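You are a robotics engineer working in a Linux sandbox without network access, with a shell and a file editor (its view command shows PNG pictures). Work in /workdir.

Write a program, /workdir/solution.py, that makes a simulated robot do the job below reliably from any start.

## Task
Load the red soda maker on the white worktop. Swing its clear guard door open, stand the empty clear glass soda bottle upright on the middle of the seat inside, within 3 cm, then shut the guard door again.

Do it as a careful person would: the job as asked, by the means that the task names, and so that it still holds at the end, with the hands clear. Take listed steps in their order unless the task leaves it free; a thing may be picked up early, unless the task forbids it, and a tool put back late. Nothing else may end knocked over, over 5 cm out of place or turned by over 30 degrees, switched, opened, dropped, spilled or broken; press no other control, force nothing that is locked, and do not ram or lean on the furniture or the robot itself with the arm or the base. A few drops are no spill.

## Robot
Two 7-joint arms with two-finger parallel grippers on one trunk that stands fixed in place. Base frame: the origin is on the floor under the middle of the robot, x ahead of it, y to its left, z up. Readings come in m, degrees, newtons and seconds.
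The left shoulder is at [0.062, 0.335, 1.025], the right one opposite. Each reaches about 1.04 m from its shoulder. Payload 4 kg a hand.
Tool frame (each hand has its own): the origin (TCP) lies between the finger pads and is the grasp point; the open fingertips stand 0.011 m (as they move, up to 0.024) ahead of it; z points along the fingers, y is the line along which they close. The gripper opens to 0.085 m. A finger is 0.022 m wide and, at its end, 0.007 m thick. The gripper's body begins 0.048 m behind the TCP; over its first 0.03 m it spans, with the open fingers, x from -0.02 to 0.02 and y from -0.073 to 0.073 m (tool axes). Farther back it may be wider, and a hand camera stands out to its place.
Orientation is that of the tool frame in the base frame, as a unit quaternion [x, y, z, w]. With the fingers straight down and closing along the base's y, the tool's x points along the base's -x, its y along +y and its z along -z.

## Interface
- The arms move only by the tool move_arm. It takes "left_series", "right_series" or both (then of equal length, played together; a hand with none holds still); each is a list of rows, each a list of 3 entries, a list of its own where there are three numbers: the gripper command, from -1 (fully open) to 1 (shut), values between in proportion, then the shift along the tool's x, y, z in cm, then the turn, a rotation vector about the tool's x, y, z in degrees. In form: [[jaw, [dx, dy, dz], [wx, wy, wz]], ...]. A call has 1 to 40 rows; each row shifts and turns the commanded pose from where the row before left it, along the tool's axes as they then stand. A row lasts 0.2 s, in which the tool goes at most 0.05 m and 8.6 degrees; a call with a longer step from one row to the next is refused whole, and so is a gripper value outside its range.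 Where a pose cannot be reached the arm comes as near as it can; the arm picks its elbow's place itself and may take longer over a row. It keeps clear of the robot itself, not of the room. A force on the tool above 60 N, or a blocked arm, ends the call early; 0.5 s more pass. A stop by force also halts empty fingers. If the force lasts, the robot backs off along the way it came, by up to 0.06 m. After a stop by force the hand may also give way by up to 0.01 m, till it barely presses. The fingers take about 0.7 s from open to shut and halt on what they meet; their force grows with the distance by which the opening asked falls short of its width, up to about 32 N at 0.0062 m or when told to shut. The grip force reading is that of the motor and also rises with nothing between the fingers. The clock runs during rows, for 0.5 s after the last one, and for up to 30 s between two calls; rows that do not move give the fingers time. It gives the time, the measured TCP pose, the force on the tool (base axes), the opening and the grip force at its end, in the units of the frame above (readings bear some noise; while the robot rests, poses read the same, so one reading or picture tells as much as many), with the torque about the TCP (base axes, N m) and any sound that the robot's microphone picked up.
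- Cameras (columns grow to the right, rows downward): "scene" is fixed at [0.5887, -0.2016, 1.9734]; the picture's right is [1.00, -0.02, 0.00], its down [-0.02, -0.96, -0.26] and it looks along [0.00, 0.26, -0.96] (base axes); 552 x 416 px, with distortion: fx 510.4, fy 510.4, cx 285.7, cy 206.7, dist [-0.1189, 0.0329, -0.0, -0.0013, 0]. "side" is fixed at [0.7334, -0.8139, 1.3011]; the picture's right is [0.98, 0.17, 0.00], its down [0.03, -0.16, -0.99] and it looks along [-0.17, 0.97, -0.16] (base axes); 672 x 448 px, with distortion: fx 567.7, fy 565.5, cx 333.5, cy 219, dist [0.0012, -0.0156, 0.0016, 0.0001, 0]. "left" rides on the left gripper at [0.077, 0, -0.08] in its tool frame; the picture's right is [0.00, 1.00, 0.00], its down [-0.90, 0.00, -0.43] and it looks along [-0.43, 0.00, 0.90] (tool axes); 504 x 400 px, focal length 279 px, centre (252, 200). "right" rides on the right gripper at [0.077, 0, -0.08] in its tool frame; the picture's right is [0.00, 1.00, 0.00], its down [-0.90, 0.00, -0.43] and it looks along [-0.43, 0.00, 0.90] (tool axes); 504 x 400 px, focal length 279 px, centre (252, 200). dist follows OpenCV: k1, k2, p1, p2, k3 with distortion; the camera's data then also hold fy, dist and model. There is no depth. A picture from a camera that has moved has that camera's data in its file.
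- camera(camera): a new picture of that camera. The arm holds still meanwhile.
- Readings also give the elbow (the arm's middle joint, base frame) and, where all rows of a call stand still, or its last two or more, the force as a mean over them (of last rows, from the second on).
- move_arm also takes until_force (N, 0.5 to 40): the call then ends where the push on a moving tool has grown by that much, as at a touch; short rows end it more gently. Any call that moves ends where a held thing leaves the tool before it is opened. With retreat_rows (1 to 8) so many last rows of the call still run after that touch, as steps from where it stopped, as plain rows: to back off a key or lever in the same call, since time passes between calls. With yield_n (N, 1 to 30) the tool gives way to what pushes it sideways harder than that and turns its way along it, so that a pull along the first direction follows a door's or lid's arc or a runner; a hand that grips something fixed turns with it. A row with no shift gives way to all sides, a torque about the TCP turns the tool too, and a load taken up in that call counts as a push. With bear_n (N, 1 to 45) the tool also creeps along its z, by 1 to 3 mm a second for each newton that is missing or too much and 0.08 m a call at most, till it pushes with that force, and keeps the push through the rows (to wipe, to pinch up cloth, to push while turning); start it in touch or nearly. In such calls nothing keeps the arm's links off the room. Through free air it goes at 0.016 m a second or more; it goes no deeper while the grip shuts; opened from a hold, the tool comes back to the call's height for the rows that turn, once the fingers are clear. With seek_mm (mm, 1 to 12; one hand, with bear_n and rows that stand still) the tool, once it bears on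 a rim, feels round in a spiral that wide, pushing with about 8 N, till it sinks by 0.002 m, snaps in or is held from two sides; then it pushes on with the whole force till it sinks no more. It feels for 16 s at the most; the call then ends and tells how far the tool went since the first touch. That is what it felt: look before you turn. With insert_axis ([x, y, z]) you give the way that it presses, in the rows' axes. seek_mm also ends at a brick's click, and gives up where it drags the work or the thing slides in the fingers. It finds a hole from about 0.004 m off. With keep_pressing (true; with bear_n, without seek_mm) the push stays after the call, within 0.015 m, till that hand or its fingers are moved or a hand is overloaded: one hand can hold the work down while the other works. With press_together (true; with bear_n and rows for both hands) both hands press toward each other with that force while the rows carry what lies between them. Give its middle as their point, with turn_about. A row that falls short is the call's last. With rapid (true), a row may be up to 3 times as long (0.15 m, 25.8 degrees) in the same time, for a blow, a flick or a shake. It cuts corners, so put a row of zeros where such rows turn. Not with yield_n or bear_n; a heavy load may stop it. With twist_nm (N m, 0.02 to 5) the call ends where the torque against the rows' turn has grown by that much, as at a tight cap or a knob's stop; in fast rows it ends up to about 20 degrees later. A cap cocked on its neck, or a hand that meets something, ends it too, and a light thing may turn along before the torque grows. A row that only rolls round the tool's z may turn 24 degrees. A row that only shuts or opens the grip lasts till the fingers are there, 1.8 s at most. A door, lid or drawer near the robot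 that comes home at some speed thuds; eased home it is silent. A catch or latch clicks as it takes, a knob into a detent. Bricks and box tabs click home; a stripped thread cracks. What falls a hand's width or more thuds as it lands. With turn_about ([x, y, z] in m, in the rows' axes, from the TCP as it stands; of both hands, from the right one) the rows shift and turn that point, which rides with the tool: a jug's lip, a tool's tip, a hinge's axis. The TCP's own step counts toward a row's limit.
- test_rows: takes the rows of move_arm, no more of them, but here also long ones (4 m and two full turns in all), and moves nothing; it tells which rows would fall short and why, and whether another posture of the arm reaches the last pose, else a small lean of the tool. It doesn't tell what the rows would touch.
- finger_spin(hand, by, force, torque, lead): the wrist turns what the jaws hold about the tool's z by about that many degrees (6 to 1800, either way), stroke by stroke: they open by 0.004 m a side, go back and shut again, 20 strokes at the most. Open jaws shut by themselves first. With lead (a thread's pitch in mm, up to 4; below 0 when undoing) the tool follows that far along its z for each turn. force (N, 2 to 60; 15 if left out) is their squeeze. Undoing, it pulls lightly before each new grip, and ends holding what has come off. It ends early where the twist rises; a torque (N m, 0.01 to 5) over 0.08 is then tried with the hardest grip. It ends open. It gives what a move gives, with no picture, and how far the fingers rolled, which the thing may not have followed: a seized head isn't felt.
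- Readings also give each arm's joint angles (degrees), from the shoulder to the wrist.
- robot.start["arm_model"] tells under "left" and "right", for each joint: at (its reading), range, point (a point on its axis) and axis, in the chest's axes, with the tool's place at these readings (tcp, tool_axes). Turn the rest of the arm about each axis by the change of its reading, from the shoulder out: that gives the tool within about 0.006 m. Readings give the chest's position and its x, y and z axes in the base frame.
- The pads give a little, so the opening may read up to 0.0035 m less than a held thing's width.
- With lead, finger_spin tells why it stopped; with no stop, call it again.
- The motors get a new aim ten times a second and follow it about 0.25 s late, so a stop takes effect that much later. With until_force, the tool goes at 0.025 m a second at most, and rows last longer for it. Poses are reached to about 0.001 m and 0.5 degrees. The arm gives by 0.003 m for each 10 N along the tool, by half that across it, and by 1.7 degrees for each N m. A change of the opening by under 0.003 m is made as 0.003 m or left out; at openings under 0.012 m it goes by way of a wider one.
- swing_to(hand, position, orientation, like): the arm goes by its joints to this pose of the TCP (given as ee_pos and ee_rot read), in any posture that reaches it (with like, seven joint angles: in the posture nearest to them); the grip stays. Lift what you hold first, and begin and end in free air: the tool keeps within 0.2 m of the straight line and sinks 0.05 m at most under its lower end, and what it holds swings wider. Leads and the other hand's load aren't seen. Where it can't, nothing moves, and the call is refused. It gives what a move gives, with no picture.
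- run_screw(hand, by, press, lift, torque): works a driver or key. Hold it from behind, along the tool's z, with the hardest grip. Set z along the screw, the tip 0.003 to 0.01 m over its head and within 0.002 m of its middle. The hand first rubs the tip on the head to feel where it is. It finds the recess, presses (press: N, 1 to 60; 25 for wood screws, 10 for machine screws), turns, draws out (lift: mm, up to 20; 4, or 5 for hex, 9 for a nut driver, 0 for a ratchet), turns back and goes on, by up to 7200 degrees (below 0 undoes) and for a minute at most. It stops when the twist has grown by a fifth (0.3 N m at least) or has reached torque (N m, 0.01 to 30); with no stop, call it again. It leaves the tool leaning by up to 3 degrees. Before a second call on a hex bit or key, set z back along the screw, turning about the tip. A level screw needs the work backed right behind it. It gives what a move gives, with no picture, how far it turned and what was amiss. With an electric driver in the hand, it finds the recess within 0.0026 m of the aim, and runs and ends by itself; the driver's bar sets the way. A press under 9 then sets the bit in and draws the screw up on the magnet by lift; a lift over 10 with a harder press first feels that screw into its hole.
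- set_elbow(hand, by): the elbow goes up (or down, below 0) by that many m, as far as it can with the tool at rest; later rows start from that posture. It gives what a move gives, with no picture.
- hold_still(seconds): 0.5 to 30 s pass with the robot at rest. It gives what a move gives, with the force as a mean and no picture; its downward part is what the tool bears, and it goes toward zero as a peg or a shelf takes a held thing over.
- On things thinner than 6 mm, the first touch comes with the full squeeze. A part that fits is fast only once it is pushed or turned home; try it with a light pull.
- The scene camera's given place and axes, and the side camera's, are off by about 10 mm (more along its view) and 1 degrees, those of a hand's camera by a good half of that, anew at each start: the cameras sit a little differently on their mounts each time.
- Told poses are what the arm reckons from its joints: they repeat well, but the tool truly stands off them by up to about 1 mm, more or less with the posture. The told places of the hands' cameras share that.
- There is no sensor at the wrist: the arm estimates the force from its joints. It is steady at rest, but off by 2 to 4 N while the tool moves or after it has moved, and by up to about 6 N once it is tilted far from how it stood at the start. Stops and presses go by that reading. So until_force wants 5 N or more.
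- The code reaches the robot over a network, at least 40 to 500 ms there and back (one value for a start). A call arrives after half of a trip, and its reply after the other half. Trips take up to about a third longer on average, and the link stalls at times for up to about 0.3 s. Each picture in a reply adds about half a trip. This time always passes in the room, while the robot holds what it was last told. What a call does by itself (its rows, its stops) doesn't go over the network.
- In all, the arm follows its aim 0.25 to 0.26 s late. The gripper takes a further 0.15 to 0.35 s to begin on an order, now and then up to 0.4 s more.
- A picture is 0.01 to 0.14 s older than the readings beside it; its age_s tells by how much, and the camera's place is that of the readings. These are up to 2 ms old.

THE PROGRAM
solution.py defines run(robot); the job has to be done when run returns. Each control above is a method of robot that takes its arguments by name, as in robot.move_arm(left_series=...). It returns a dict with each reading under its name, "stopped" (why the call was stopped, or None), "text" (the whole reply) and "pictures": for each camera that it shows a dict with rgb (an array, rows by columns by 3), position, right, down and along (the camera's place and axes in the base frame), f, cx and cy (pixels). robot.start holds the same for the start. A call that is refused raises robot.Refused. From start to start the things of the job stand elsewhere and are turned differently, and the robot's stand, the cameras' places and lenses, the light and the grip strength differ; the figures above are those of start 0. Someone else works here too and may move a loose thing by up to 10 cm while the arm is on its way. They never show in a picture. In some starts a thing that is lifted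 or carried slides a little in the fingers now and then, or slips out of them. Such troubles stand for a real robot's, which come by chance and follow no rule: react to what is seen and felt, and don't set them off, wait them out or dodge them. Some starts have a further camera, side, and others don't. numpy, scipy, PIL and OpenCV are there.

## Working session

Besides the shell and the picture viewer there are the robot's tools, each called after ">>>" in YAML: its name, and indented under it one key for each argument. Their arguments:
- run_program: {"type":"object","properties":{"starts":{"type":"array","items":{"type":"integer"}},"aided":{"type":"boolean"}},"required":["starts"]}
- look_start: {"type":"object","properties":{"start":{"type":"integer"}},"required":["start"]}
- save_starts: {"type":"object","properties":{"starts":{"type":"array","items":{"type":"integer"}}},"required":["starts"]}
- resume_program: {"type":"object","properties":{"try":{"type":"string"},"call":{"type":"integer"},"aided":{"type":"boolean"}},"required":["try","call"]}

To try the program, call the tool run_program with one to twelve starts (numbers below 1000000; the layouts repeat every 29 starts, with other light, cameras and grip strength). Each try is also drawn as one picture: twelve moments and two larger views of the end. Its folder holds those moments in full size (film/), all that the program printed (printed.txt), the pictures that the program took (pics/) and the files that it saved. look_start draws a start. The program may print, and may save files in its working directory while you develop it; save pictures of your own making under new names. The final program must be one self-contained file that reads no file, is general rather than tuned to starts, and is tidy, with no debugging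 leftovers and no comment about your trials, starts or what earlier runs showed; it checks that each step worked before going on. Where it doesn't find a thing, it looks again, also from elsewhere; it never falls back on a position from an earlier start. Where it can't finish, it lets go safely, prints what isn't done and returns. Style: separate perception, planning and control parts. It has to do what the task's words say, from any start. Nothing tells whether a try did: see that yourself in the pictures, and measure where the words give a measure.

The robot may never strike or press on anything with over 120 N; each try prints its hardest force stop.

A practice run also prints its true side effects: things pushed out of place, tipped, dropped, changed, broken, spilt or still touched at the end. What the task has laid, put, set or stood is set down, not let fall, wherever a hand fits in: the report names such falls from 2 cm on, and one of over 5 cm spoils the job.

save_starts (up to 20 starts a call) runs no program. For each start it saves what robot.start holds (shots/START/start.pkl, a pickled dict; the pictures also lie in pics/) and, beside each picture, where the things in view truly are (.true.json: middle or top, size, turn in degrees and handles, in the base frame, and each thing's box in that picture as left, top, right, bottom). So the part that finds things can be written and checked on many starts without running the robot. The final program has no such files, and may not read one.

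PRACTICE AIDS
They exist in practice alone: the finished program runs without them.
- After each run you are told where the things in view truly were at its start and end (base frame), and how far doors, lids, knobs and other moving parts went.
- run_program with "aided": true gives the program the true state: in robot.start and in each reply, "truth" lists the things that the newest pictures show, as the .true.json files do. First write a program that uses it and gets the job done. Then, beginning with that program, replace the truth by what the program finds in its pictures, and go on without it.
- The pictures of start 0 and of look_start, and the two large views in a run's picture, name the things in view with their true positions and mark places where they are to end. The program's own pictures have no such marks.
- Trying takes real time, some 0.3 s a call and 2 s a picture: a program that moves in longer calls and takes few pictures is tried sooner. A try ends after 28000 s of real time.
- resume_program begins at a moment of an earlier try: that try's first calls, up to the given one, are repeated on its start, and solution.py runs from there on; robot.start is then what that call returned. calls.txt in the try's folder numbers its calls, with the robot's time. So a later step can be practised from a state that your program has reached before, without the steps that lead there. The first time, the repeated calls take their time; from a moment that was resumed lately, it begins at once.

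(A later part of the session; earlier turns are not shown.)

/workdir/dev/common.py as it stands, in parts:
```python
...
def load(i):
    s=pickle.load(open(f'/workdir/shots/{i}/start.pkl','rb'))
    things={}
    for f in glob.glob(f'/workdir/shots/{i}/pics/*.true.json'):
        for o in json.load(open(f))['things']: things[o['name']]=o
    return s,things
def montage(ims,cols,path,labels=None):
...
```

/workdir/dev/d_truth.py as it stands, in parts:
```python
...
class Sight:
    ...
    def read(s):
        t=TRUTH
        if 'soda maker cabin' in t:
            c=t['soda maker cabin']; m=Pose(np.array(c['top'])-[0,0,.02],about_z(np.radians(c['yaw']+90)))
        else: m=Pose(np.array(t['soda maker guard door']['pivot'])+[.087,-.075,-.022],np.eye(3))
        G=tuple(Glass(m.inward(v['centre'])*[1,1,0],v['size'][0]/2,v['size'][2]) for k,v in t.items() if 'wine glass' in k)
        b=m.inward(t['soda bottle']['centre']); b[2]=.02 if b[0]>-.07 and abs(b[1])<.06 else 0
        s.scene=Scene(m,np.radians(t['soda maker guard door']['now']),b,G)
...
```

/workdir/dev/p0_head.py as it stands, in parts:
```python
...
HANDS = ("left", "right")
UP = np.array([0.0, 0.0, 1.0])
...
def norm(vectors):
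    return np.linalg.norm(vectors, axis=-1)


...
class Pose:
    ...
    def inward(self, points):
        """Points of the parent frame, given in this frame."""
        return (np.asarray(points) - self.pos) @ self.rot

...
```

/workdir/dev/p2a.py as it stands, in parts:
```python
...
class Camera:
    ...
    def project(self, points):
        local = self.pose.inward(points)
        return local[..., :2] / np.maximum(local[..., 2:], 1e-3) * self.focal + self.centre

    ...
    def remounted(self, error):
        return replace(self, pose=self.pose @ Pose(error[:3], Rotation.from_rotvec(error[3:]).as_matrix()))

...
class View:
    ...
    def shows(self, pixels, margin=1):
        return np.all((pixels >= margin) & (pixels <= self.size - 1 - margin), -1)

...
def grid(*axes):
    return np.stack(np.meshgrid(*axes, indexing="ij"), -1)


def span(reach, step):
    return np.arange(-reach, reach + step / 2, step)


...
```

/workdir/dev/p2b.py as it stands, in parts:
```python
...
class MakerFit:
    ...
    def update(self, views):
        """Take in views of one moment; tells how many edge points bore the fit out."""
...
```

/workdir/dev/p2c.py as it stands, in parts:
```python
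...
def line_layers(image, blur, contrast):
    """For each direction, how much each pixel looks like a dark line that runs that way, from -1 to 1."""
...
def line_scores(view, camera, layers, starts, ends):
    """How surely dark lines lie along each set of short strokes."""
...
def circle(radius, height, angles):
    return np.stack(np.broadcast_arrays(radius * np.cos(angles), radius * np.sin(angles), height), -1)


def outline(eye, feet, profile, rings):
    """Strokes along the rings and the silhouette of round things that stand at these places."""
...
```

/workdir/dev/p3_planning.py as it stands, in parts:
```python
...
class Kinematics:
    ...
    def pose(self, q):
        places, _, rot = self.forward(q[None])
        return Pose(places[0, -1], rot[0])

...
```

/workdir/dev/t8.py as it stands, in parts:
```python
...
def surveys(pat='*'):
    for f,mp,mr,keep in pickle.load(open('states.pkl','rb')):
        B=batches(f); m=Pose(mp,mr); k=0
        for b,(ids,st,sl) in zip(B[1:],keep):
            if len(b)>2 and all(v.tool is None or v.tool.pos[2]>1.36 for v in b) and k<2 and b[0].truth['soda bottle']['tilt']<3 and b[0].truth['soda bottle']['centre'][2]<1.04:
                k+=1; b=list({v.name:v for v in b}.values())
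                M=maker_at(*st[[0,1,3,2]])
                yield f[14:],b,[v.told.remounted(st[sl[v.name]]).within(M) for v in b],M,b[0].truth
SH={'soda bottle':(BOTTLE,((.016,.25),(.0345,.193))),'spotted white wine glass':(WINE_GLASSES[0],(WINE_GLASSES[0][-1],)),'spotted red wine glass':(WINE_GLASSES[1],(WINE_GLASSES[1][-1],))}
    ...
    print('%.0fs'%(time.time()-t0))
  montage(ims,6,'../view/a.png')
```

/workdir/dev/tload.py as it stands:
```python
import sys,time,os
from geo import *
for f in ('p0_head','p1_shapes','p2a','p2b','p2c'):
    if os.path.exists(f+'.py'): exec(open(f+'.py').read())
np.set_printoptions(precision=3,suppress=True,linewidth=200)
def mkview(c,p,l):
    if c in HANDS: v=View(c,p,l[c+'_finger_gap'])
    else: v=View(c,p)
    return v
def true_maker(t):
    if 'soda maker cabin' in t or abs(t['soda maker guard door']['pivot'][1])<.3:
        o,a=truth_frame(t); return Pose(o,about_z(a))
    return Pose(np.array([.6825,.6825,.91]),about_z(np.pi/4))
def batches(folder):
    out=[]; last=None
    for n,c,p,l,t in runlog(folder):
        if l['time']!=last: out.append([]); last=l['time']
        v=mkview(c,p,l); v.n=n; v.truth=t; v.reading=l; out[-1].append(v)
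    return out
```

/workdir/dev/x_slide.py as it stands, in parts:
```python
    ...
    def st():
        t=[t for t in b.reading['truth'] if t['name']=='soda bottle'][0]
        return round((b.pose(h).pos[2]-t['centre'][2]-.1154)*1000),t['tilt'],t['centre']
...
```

```bash
cd /workdir/dev; cat > t9.py <<'E'
__name__='x'; exec(open('t8.py').read())
key=sys.argv[1]; key=[k for k in SH if key in k][0]; prof,rings=SH[key]
A={};Rg={}
dr=np.arange(-.008,.0081,.001); RZ=grid(np.arange(0,.262,.002),np.arange(.008,.05,.001))
for f,mp,mr,keep in pickle.load(open('states.pkl','rb')):
    B=batches(f); st=keep[-1][1]; sl=keep[-1][2]; seen=set()
    for b in B[1:len(keep)]:
      for v in b:
        t=v.truth.get(key)
        if t is None or t['tilt']>2 or t['centre'][2]>1.037: continue
        c=v.told.remounted(st[sl[v.name]]); foot=np.array([*t['centre'][:2],.91]); d=norm(foot+.15*UP-c.pose.pos)
        tag=(v.name,*np.round(c.pose.pos,2),*foot)
        if tag in seen or not v.shows(c.project(foot+.2*UP),20) or d>1.3: continue
        seen.add(tag); L=line_layers(v.rgb.mean(2),1.0,4)
        G=foot+grid(span(.008,.001),span(.008,.001),[0.]).reshape(-1,3)
        s=line_scores(v,c,L,*outline(c.pose.pos,G,prof,rings)); foot=G[s.argmax()]
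        el=np.degrees(np.arcsin((c.pose.pos[2]-1.06)/d)); grp=int(np.digitize(el,[22,40,60]))
        rows=[]
        for o in dr:
            a,e=outline(c.pose.pos,foot[None],np.array(prof)+[o,0],()); ok=norm(a-e)[0]>0
            r=line_scores(v,c,L,a[0][:,None],e[0][:,None]); n=len(r)//2; rows.append(np.where(ok[:n],(r[:n]+r[n:])/2,np.nan))
        A.setdefault(grp,[]).append(np.array(rows).T)
        P=foot+circle(RZ[...,1:2],RZ[...,0:1],np.linspace(0,2*np.pi,33))
        Rg.setdefault(grp,[]).append(line_scores(v,c,L,P[:,:,1:],P[:,:,:-1]))
ims=[]
def im(a,k): return cv2.resize(cv2.applyColorMap((np.clip(np.nan_to_num(a)[::-1]*k+.5,0,1)*255).astype(np.uint8),cv2.COLORMAP_JET)[...,::-1],(210,655),interpolation=0)
for g in sorted(A):
    ims+=[im(np.nanmean(A[g],0),.7),im(np.mean(Rg[g],0),.15)]
    m=np.mean(Rg[g],0); pk=(m==ndimage.maximum_filter(m,(7,5)))&(m>1); print(g,len(A[g]),[(*RZ[i,j].round(3).tolist(),round(float(m[i,j]),1)) for i,j in zip(*np.nonzero(pk))])
    a=np.nan_to_num(np.nanmean(A[g],0)); print((dr[a.argmax(1)]*1000).round().astype(int),a.max(1).round(1))
montage(ims,8,'../view/a.png')
E
python t9.py bottle 2>&1 | grep -v -i warn
```

```text
0 6 [(0.0, 0.039, 1.0), (0.004, 0.035, 1.2), (0.024, 0.043, 1.4), (0.054, 0.041, 1.2), (0.074, 0.042, 1.4), (0.108, 0.042, 1.5), (0.12, 0.009, 1.2), (0.166, 0.019, 1.1), (0.172, 0.038, 1.0), (0.22, 0.02, 1.0), (0.246, 0.031, 1.2), (0.25, 0.016, 1.0)]
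[ 0  0  0  0 -1 -1  0  0  0  0  0 -1 -1 -1 -3 -2 -2 -1  1  0 -2 -1  0  8] [1.2 1.3 1.4 1.7 1.4 1.4 1.4 1.4 1.4 1.5 1.4 1.3 0.9 1.  1.2 1.  1.2 0.6 0.5 0.6 0.5 0.7 0.6 0.4]
1 27 [(0.004, 0.039, 1.1), (0.194, 0.034, 1.1), (0.206, 0.028, 1.0)]
[-1 -1  0 -2 -1  0  0  0  0 -1  0 -1  0  0 -1 -1 -2 -1 -1 -1  0 -1  0  0] [0.5 0.6 0.5 0.3 0.4 0.4 0.3 0.4 0.5 0.6 0.8 0.7 0.7 0.7 0.7 0.8 0.7 1.  1.3 1.3 1.  0.8 0.8 0.7]
2 47 [(0.25, 0.016, 1.5)]
[ 0 -1  0  0  0  0  0  0  0  0  0  0 -2 -1  0 -1  0  0  1  0  0  0 -7  0] [0.3 0.2 0.7 0.5 0.6 0.6 0.5 0.6 0.6 0.7 0.4 0.5 0.2 0.4 0.5 0.2 0.3 0.5 0.6 0.7 0.7 0.4 0.4 0.6]
3 63 [(0.194, 0.033, 1.7), (0.25, 0.016, 3.6)]
[ 7  0  1 -4 -5 -1  6  0 -8  0  0  0  0  7  0  0  0  0  0  0  0  0  0 -2] [0.1 0.  0.1 0.  0.  0.1 0.1 0.1 0.1 0.1 0.1 0.1 0.  0.  0.3 0.3 0.2 0.4 0.5 0.7 0.5 0.5 0.3 0.5]
```

View /workdir/view/a.png

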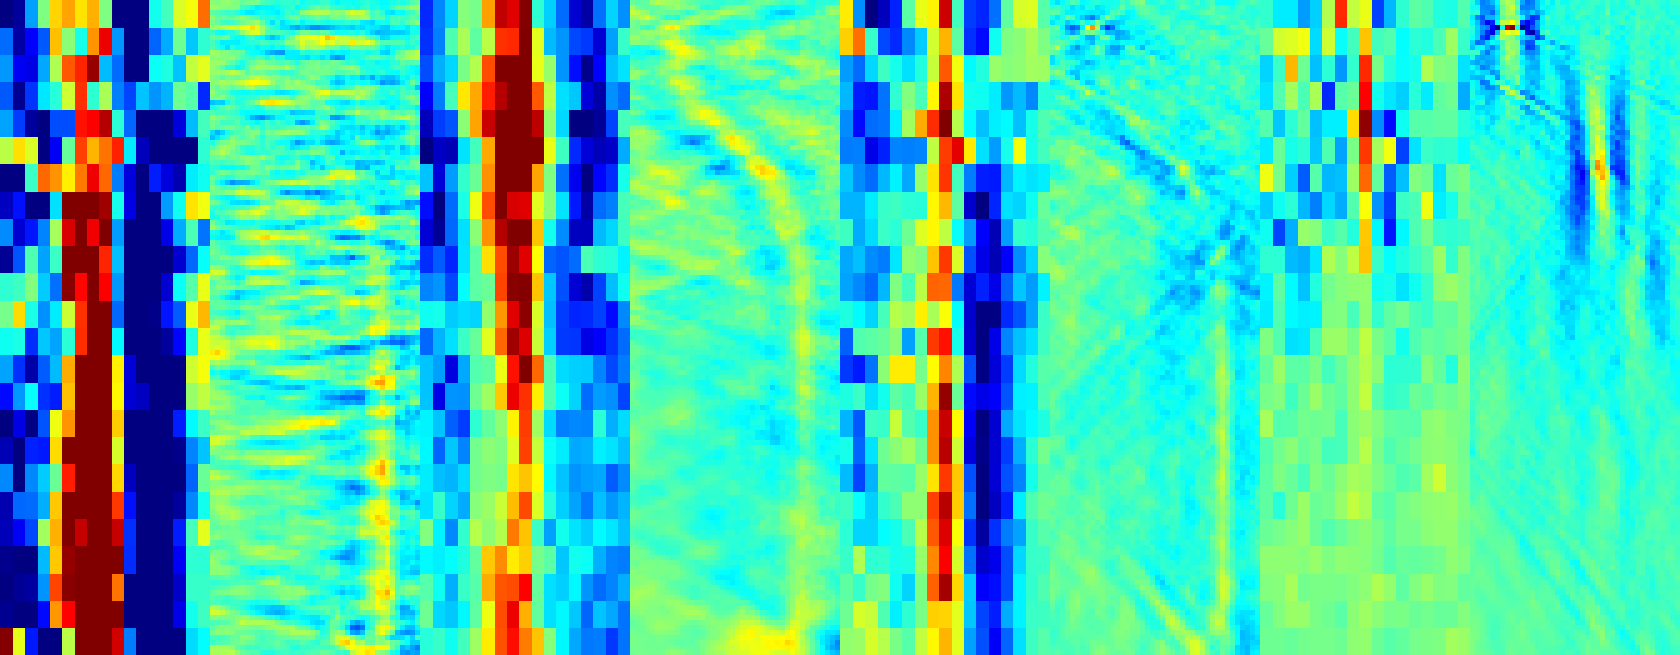

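```bash
cd /workdir/dev; cat > t10.py <<'E'
__name__='x'; exec(open('t8.py').read())
SH['soda bottle']=(((.0417,.006),(.0417,.158),(.0385,.178),(.0335,.194),(.0172,.226),(.0172,.25)),((.016,.25),(.0335,.194)))
def layers(image,blur,win,floor,clip,grad=0):
    image=np.log(image+30)
    xx,xy,yy,gx,gy=(ndimage.gaussian_filter(image,blur,o) for o in ((0,2),(1,1),(2,0),(0,1),(1,0)))
    a=np.arange(12,dtype=np.float32)[:,None,None]*np.pi/12
    b=np.sin(a)**2*xx-np.sin(2*a)*xy+np.cos(a)**2*yy
    e=cv2.GaussianBlur((b**2).mean(0)+grad*(gx**2+gy**2),(0,0),win)
    return np.tanh(b/np.sqrt(e+floor*np.percentile(e,25))/clip)
VAR=eval(sys.argv[2])
key=[k for k in SH if sys.argv[1] in k][0]; prof,rings=SH[key]; step=.003
G=grid(np.arange(-.42,.05,step),np.arange(-.32,.44,step),[0.])[:,:,0]
res=[]
for i,(name,V,C,M,t) in enumerate(surveys()):
    if key not in t or i%2==int(sys.argv[3]): continue
    p=M.inward(t[key]['centre']); near=norm(G[...,:2]-p[:2])<.012
    oth=np.min([norm(G[...,:2]-M.inward(t[o]['centre'])[:2]) for o in SH if o in t and (o==key or 'wine' in o and 'wine' in key)],0)>.04
    maps=[[] for _ in VAR]
    for v,c in zip(V,C):
        a,e=map(c.project,outline(c.pose.pos,G.reshape(-1,3),prof,rings)); s=e-a; mid=(a+e)/2
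        d=np.round(np.arctan2(s[...,1],s[...,0])*12/np.pi).astype(int)%12; w=np.minimum(norm(s),4); w=w/np.sqrt(w.sum(1,keepdims=True)+1)*v.shows(mid)
        x,y=(np.clip(mid[...,k]+.5,0,v.size[k]-1).astype(int) for k in (0,1)); idx=(d*v.size[1]+y)*v.size[0]+x
        n=(idx.shape[1]-20*len(rings))//2
        for m,(*var,sym,bias) in zip(maps,VAR):
            r=layers(v.rgb.mean(2),*var).ravel()[idx]*w
            sc=r.sum(1)-sym*np.abs(r[:,:n].sum(1)-r[:,n:2*n].sum(1))
            m.append(ndimage.maximum_filter(sc.reshape(G.shape[:2]),5))
    row=[]
    for m,var in zip(maps,VAR):
        S=sum(np.minimum(a,var[-1]) for a in m); row.append((S[near].max(),S[oth].max()))
    res.append(row); print(name,' '.join('%4.1f/%4.1f'%r for r in row),flush=True)
res=np.array(res); q=res[...,0]/res[...,1]; print('mean',q.mean(0).round(2),'min',q.min(0).round(2))
E
V="[(1,3,1,2,0,0,99),(1,3,1,2,0,.7,99),(1,3,1,2,.3,.7,99),(.7,3,1,2,.3,.7,99),(1.4,3,1,2,.1,.7,99),(1,6,1,2,.3,.7,99),(1,3,0,2,.3,.7,99),(1,3,0,2,1,.7,99),(1,2,.3,4,.3,.7,99)]"
python t10.py bottle "$V" 0 > /tmp/o1 & python t10.py bottle "$V" 1 > /tmp/o2; wait; cat /tmp/o1 /tmp/o2
```

```text
008_start0 15.9/10.8 14.2/ 9.0 11.6/ 6.4  3.1/-2.4 15.4/ 8.2 12.5/ 5.9 11.7/ 6.9  9.0/ 4.9  6.4/ 3.9
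008_start3 10.0/12.7  5.5/ 9.2  4.7/ 6.6 -2.3/-0.7  6.1/ 7.5  4.1/ 6.8  4.9/ 7.0  3.8/ 5.0  2.6/ 4.1
009_start28 16.0/ 9.3 14.7/ 8.8 12.3/ 6.8  8.3/ 2.7 12.3/ 7.9 12.0/ 7.2 12.5/ 6.9  9.7/ 5.3  7.1/ 3.7
009_start34 15.1/12.4 12.5/10.8 10.2/ 9.4  1.0/-1.5 12.7/10.7 11.0/ 9.2 10.3/ 9.6  7.8/ 7.7  5.5/ 5.4
009_start35 13.3/11.7 11.8/ 9.0 10.2/ 7.8  1.2/ 0.2 15.7/ 9.7  9.9/ 7.7 10.5/ 8.1  8.4/ 6.6  5.8/ 4.5
009_start38 19.6/11.3 15.4/ 9.3 13.7/ 8.3  6.7/-0.4 17.8/10.0 14.4/ 9.0 13.8/ 8.6 11.3/ 7.1  7.8/ 4.7
009_start41 17.7/11.7 14.6/10.9 12.3/ 9.7  0.4/-2.2 17.6/ 9.9 12.5/ 9.4 12.4/ 9.7  9.6/ 7.9  6.9/ 5.4
009_start45 14.5/ 9.1 13.5/ 8.4 11.4/ 7.2  7.5/ 1.9 12.2/ 9.2 11.5/ 7.5 11.4/ 7.3  9.1/ 5.9  6.5/ 4.2
009_start46 10.7/12.5  7.3/10.8  6.4/ 9.5 -1.6/-0.9  7.8/10.6  6.7/10.3  6.3/ 9.4  5.1/ 7.7  3.6/ 5.3
009_start48  7.6/ 9.2  3.8/ 7.0  3.0/ 5.1 -2.7/ 0.8  3.2/ 7.1  2.9/ 4.7  3.1/ 5.3  2.3/ 3.7  1.7/ 2.9
009_start51 15.4/12.1 11.1/ 8.7 10.0/ 6.7  4.6/-2.2  9.3/ 7.9 11.0/ 6.6 10.0/ 7.0  8.2/ 5.1  5.5/ 3.7
009_start54 21.6/11.0 18.9/ 8.9 16.2/ 6.9  7.2/-0.6 22.2/ 8.3 16.9/ 7.4 16.3/ 7.5 13.0/ 5.8  9.0/ 3.9
mean [ 1.34  1.3   1.36 -1.49  1.42  1.38  1.32  1.35  1.34] min [  0.78   0.54   0.6  -15.12   0.44   0.6    0.59   0.62   0.57]
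008_start0 16.3/13.3 13.6/10.4 11.1/ 7.8  1.1/-1.7 14.0/ 8.8 12.1/ 7.4 11.1/ 8.5  8.6/ 6.2  6.0/ 4.6
008_start3 13.9/13.0 10.4/ 9.2  8.3/ 6.8  3.0/-1.2  8.0/ 7.9  8.6/ 6.9  8.3/ 7.1  6.3/ 5.4  4.5/ 3.9
009_start28 13.1/ 9.1 12.1/ 8.0 10.2/ 6.8  4.1/ 0.6 11.0/ 7.5 10.3/ 7.1 10.4/ 7.0  8.1/ 5.4  5.7/ 3.9
009_start34 16.4/12.0 14.3/10.4 11.8/ 8.7  2.9/-2.4 13.8/ 9.8 12.2/ 8.9 11.8/ 9.0  9.1/ 7.4  6.4/ 5.1
009_start35 17.0/11.7 15.1/ 9.0 13.2/ 7.3  5.2/ 1.6 17.8/ 8.6 13.3/ 7.3 13.3/ 7.6 10.8/ 6.2  7.5/ 4.3
009_start38 19.2/13.2 17.1/10.1 15.2/ 8.5  4.9/ 1.3 20.0/11.5 16.5/ 9.2 15.4/ 8.5 12.5/ 6.9  8.5/ 4.8
009_start41 18.4/11.0 16.2/ 8.7 13.8/ 6.8  2.1/-3.1 18.3/ 8.1 14.9/ 7.3 13.8/ 6.7 10.9/ 5.5  7.6/ 3.7
009_start45 14.3/ 9.1 13.0/ 8.4 11.0/ 7.3  6.3/ 2.6 11.7/ 8.9 11.0/ 7.5 11.2/ 7.2  9.0/ 5.9  6.4/ 4.1
009_start46 15.0/11.0 11.6/ 9.5  9.9/ 8.3  0.2/-0.1 12.6/ 9.9 10.3/ 9.3  9.9/ 8.2  7.9/ 6.7  5.5/ 4.5
009_start48  7.7/ 9.9  5.2/ 8.2  4.3/ 6.3 -0.7/ 1.1  3.4/ 7.8  3.9/ 6.1  4.5/ 6.5  3.4/ 4.7  2.4/ 3.6
009_start51 17.9/11.5 16.2/ 9.1 14.2/ 6.7  3.7/-1.4 19.0/ 9.0 14.6/ 7.2 14.2/ 6.8 11.4/ 4.9  7.8/ 3.6
009_start54 22.1/13.1 19.2/ 9.2 16.8/ 6.8  6.7/ 0.3 23.0/ 8.2 17.4/ 6.9 16.7/ 7.5 13.6/ 5.7  9.5/ 4.0
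mean [1.39 1.49 1.59 2.53 1.62 1.59 1.55 1.58 1.56] min [ 0.78  0.64  0.69 -2.94  0.43  0.64  0.7   0.72  0.68]
```

```bash
cd /workdir/dev; cat > t11.py <<'E'
__name__='x'; exec(open('t8.py').read())
prof,rings=(((.0417,.006),(.0417,.158),(.0385,.178),(.0335,.194),(.0172,.226),(.0172,.25)),((.016,.25),(.0335,.194)))
def layers(image,blur,win,floor,clip,grad=0):
    image=cv2.GaussianBlur(np.log(image+30),(0,0),blur)
    xx,xy,yy,gx,gy=(cv2.Sobel(image,cv2.CV_32F,*o,ksize=3)/k for o,k in (((2,0),4),((1,1),4),((0,2),4),((1,0),8),((0,1),8)))
    a=np.arange(12,dtype=np.float32)[:,None,None]*np.pi/12
    b=np.sin(a)**2*xx-np.sin(2*a)*xy+np.cos(a)**2*yy
    e=cv2.GaussianBlur((b**2).mean(0)+grad*(gx**2+gy**2),(0,0),win)
    return np.tanh(b/np.sqrt(e+floor*np.percentile(e,25))/clip)
ims=[];seen=set()
for name,V,C,M,t in surveys():
    if name not in ('008_start3','009_start48','009_start46') or name in seen: continue
    seen.add(name); p=M.inward(t['soda bottle']['centre'])*[1,1,0]
    for v,c in zip(V,C):
        L=layers(v.rgb.mean(2),.9,3,1,2)
        a,e=outline(c.pose.pos,p[None],prof,rings); px=c.project(a[0]); mid=(px.min(0)+px.max(0))/2; r=np.ptp(px,axis=0).max()/2+10; k=150/r
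        W=np.array([[k,0,150-mid[0]*k],[0,k,150-mid[1]*k]])
        im=cv2.warpAffine(v.rgb,W,(300,300),flags=cv2.INTER_CUBIC).clip(0,255).astype(np.uint8); ims.append(im)
        im=np.dstack([cv2.warpAffine(L.max(0),W,(300,300),flags=cv2.INTER_LINEAR).clip(0,1)*255]*3).astype(np.uint8)
        for q in px: cv2.circle(im,tuple((W@[*q,1]).round().astype(int)),1,(255,0,0),-1)
        ims.append(im)
montage(ims,6,'../view/a.png')
E
python t11.py
```

```text
(no output)
```

View /workdir/view/a.png

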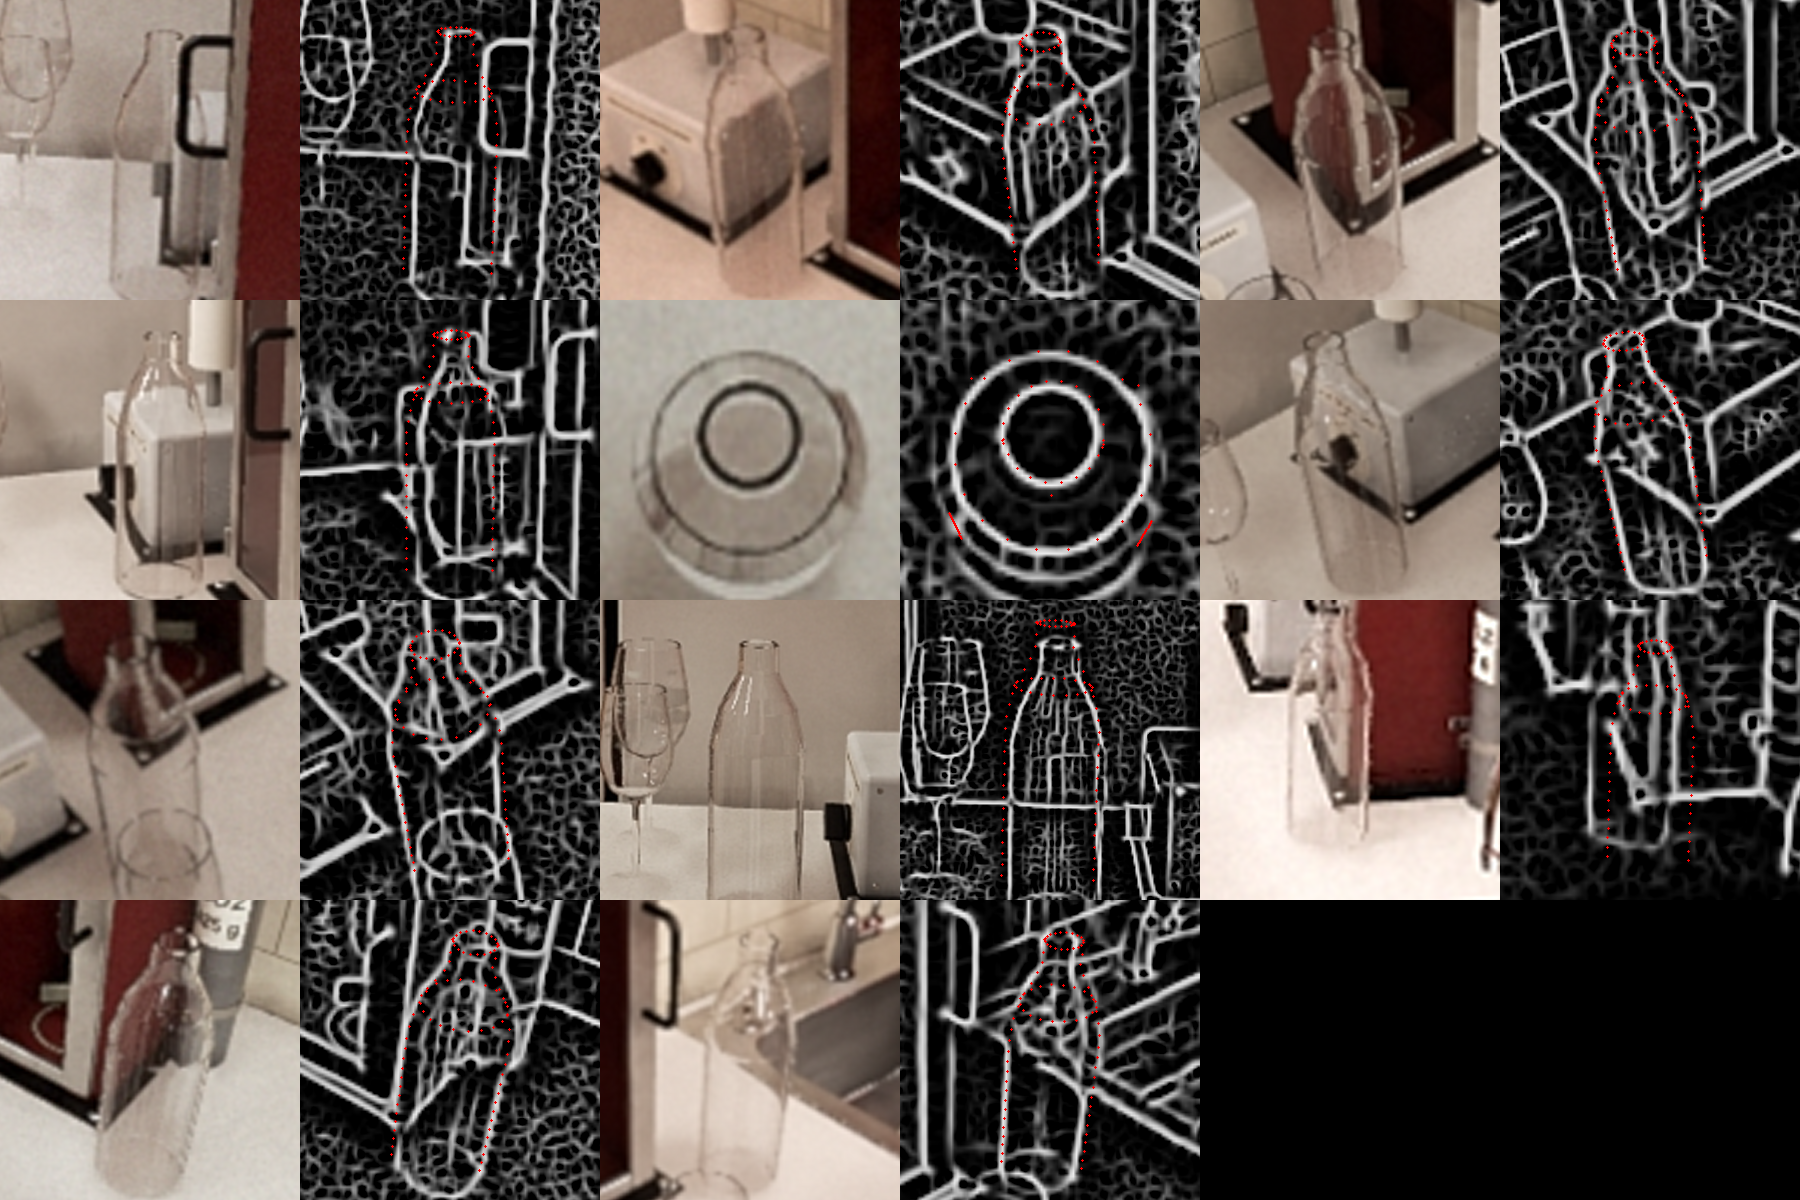

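```bash
cd /workdir/dev; cat > t10.py <<'E'
__name__='x'; exec(open('t8.py').read())
def layers(image,blur,win,floor,clip,grad=0):
    image=cv2.GaussianBlur(np.log(image+30),(0,0),blur)
    xx,xy,yy,gx,gy=(cv2.Sobel(image,cv2.CV_32F,*o,ksize=3)/k for o,k in (((2,0),4),((1,1),4),((0,2),4),((1,0),8),((0,1),8)))
    a=np.arange(12,dtype=np.float32)[:,None,None]*np.pi/12
    b=np.sin(a)**2*xx-np.sin(2*a)*xy+np.cos(a)**2*yy
    e=cv2.GaussianBlur((b**2).mean(0)+grad*(gx**2+gy**2),(0,0),win)
    return np.tanh(b/np.sqrt(e+floor*np.percentile(e,25))/clip).astype(np.float32)
VAR=eval(sys.argv[2]); step=.015
key=[k for k in SH if sys.argv[1] in k][0]
G=grid(np.arange(-.42,.05,step),np.arange(-.32,.44,step),[0.])[:,:,0].reshape(-1,3)
res=[]
for i,(name,V,C,M,t) in enumerate(surveys()):
    if key not in t or i%2==int(sys.argv[3]): continue
    p=M.inward(t[key]['centre']); near=norm(G[...,:2]-p[:2])<.02
    oth=np.min([norm(G[...,:2]-M.inward(t[o]['centre'])[:2]) for o in SH if o in t and (o==key or 'wine' in o and 'wine' in key)],0)>.06
    row=[];t0=time.time()
    for var in VAR:
      o=dict(blur=.9,win=3,floor=1,clip=2,grad=0,sym=.5,shr=.001,sh=1,base=0,pw=1); o.update(var)
      prof,rings=SH[key]
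      if 'bottle' in key: prof,rings=((.0417,.006),(.0417,.158),(.0385,.178),(.0335,.194),(.0172,.226),(.0172,.25)),((.016,.25),)+((.0335,.194),)*o['sh']+((.039,.004),)*o['base']
      prof=np.array(prof)-[o['shr']-.0007,0]; S=[]
      for v,c in zip(V,C):
        a,e=map(c.project,outline(c.pose.pos,G,prof,rings)); s=e-a; mid=(a+e)/2
        d=np.round(np.arctan2(s[...,1],s[...,0])*12/np.pi).astype(int)%12; w=np.minimum(norm(s),4); w=(w/np.sqrt(w.sum(1,keepdims=True)+1)*v.shows(mid)).astype(np.float32)
        R=5 if v.name in HANDS else 10
        L=np.pad(layers(v.rgb.mean(2),*[o[k] for k in ('blur','win','floor','clip','grad')]),((0,0),(R,R),(R,R)))
        Wn=np.lib.stride_tricks.sliding_window_view(L,(2*R+1,2*R+1),(1,2))
        x,y=(np.clip(mid[...,k]+.5,0,v.size[k]-1).astype(int) for k in (0,1))
        n=(x.shape[1]-20*len(rings))//2; sg=np.r_[np.ones(n),-np.ones(n),np.zeros(20*len(rings))].astype(np.float32)
        r=np.stack([w,w*sg],1)@Wn[d,y,x].reshape(*x.shape,-1)
        pen=(norm(grid(span(R,1),span(R,1))).ravel()/R)**2*.7
        S.append((r[:,0]-o['sym']*np.abs(r[:,1])-pen).max(1))
      S=np.maximum(np.array(S),0)**o['pw']; A=S.sum(0)**(1/o['pw']); H=S[[v.name in HANDS for v in V]].sum(0)**(1/o['pw'])
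      row.append((A[near].max(),A[oth].max(),H[near].max(),H[oth].max()))
    res.append(row); print(name[4:],' '.join('%.2f,%.2f'%(r[0]/r[1],r[2]/r[3]) for r in row),'%.1f'%((time.time()-t0)/len(VAR)),flush=True)
res=np.array(res)
for k in (0,2): q=res[...,k]/res[...,k+1]; print('mean',q.mean(0).round(2),'min',q.min(0).round(2))
E
V="[{},dict(sym=0),dict(sh=0),dict(base=1),dict(blur=1.3),dict(shr=0),dict(shr=.002),dict(floor=4),dict(win=6),dict(grad=.2),dict(pw=2),dict(clip=1)]"
python t10.py bottle "$V" 0 > /tmp/o1 & python t10.py bottle "$V" 1 > /tmp/o2; wait; cat /tmp/o1; tail -n2 /tmp/o2
```

```text
start0 1.65,1.00 1.65,1.08 1.62,1.00 1.61,1.18 1.80,1.01 1.35,0.87 2.01,1.29 1.70,0.97 1.76,0.98 1.75,0.97 1.64,1.00 1.47,0.90 0.4
start3 1.13,0.56 1.10,0.72 1.01,0.44 1.12,0.58 1.04,0.71 0.91,0.52 1.21,0.64 1.16,0.58 1.12,0.60 1.20,0.55 1.16,0.52 1.09,0.61 0.3
start28 1.61,1.06 1.65,1.15 1.38,0.92 1.83,1.23 1.55,1.01 1.64,0.91 1.64,1.10 1.63,1.06 1.57,1.09 1.56,1.20 1.70,1.07 1.63,0.98 0.2
start34 1.71,1.20 1.66,1.16 1.87,1.21 1.68,1.22 1.72,1.11 1.62,0.92 1.68,1.21 1.71,1.22 1.77,1.30 1.71,1.21 1.76,1.23 1.68,1.15 0.3
start35 2.34,1.96 1.99,1.67 1.96,1.52 2.00,1.66 2.37,2.10 2.03,1.44 2.57,2.33 2.50,2.01 2.37,1.98 2.40,2.11 2.04,1.90 2.10,1.78 0.3
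start38 2.06,1.76 2.06,2.01 2.21,1.63 2.13,2.00 1.91,1.87 1.78,0.92 2.05,2.17 2.07,1.80 2.11,1.83 2.02,1.83 2.13,1.76 2.20,1.62 0.3
start41 1.65,1.17 1.71,1.00 1.67,1.12 1.71,1.19 1.84,1.05 1.35,0.64 2.05,1.32 1.66,1.18 1.66,1.18 1.63,1.25 1.62,1.10 1.65,1.08 0.3
start45 1.34,0.88 1.34,0.90 1.26,0.80 1.59,0.96 1.25,0.89 1.53,0.94 1.23,0.85 1.35,0.88 1.31,0.85 1.33,0.90 1.41,0.89 1.40,0.93 0.2
start46 0.93,0.67 1.06,0.88 0.78,0.58 0.93,0.63 0.93,0.79 0.97,0.93 1.04,0.55 0.96,0.67 0.94,0.71 0.93,0.67 0.82,0.62 1.01,0.78 0.3
start48 0.83,0.65 0.98,0.88 0.81,0.64 0.77,0.69 0.59,0.57 0.99,0.79 0.81,0.75 0.82,0.64 0.85,0.68 0.92,0.72 0.75,0.62 0.81,0.63 0.2
start51 1.38,0.64 1.36,0.83 1.21,0.61 1.28,0.73 1.25,0.59 0.99,0.62 1.33,0.55 1.45,0.65 1.48,0.66 1.56,0.74 1.41,0.64 1.26,0.65 0.3
start54 2.42,1.80 2.26,1.94 1.95,1.38 2.29,1.72 2.51,2.28 1.71,0.66 2.94,2.49 2.53,1.86 2.55,2.17 2.56,2.04 1.99,1.87 2.05,1.49 0.3
mean [1.59 1.57 1.48 1.58 1.56 1.41 1.71 1.63 1.62 1.63 1.54 1.53] min [0.83 0.98 0.78 0.77 0.59 0.91 0.81 0.82 0.85 0.92 0.75 0.81]
mean [1.11 1.18 0.99 1.15 1.16 0.85 1.27 1.13 1.17 1.18 1.1  1.05] min [0.56 0.72 0.44 0.58 0.57 0.52 0.55 0.58 0.6  0.55 0.52 0.61]
mean [1.67 1.58 1.41 1.59 1.69 1.39 1.84 1.7  1.69 1.74 1.59 1.52] min [0.81 0.87 0.69 0.65 0.74 0.83 0.76 0.83 0.79 0.87 0.68 0.75]
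mean [1.07 1.11 0.95 1.07 1.15 0.81 1.36 1.08 1.11 1.18 1.05 1.04] min [0.56 0.76 0.47 0.43 0.63 0.43 0.62 0.56 0.57 0.65 0.5  0.61]
```

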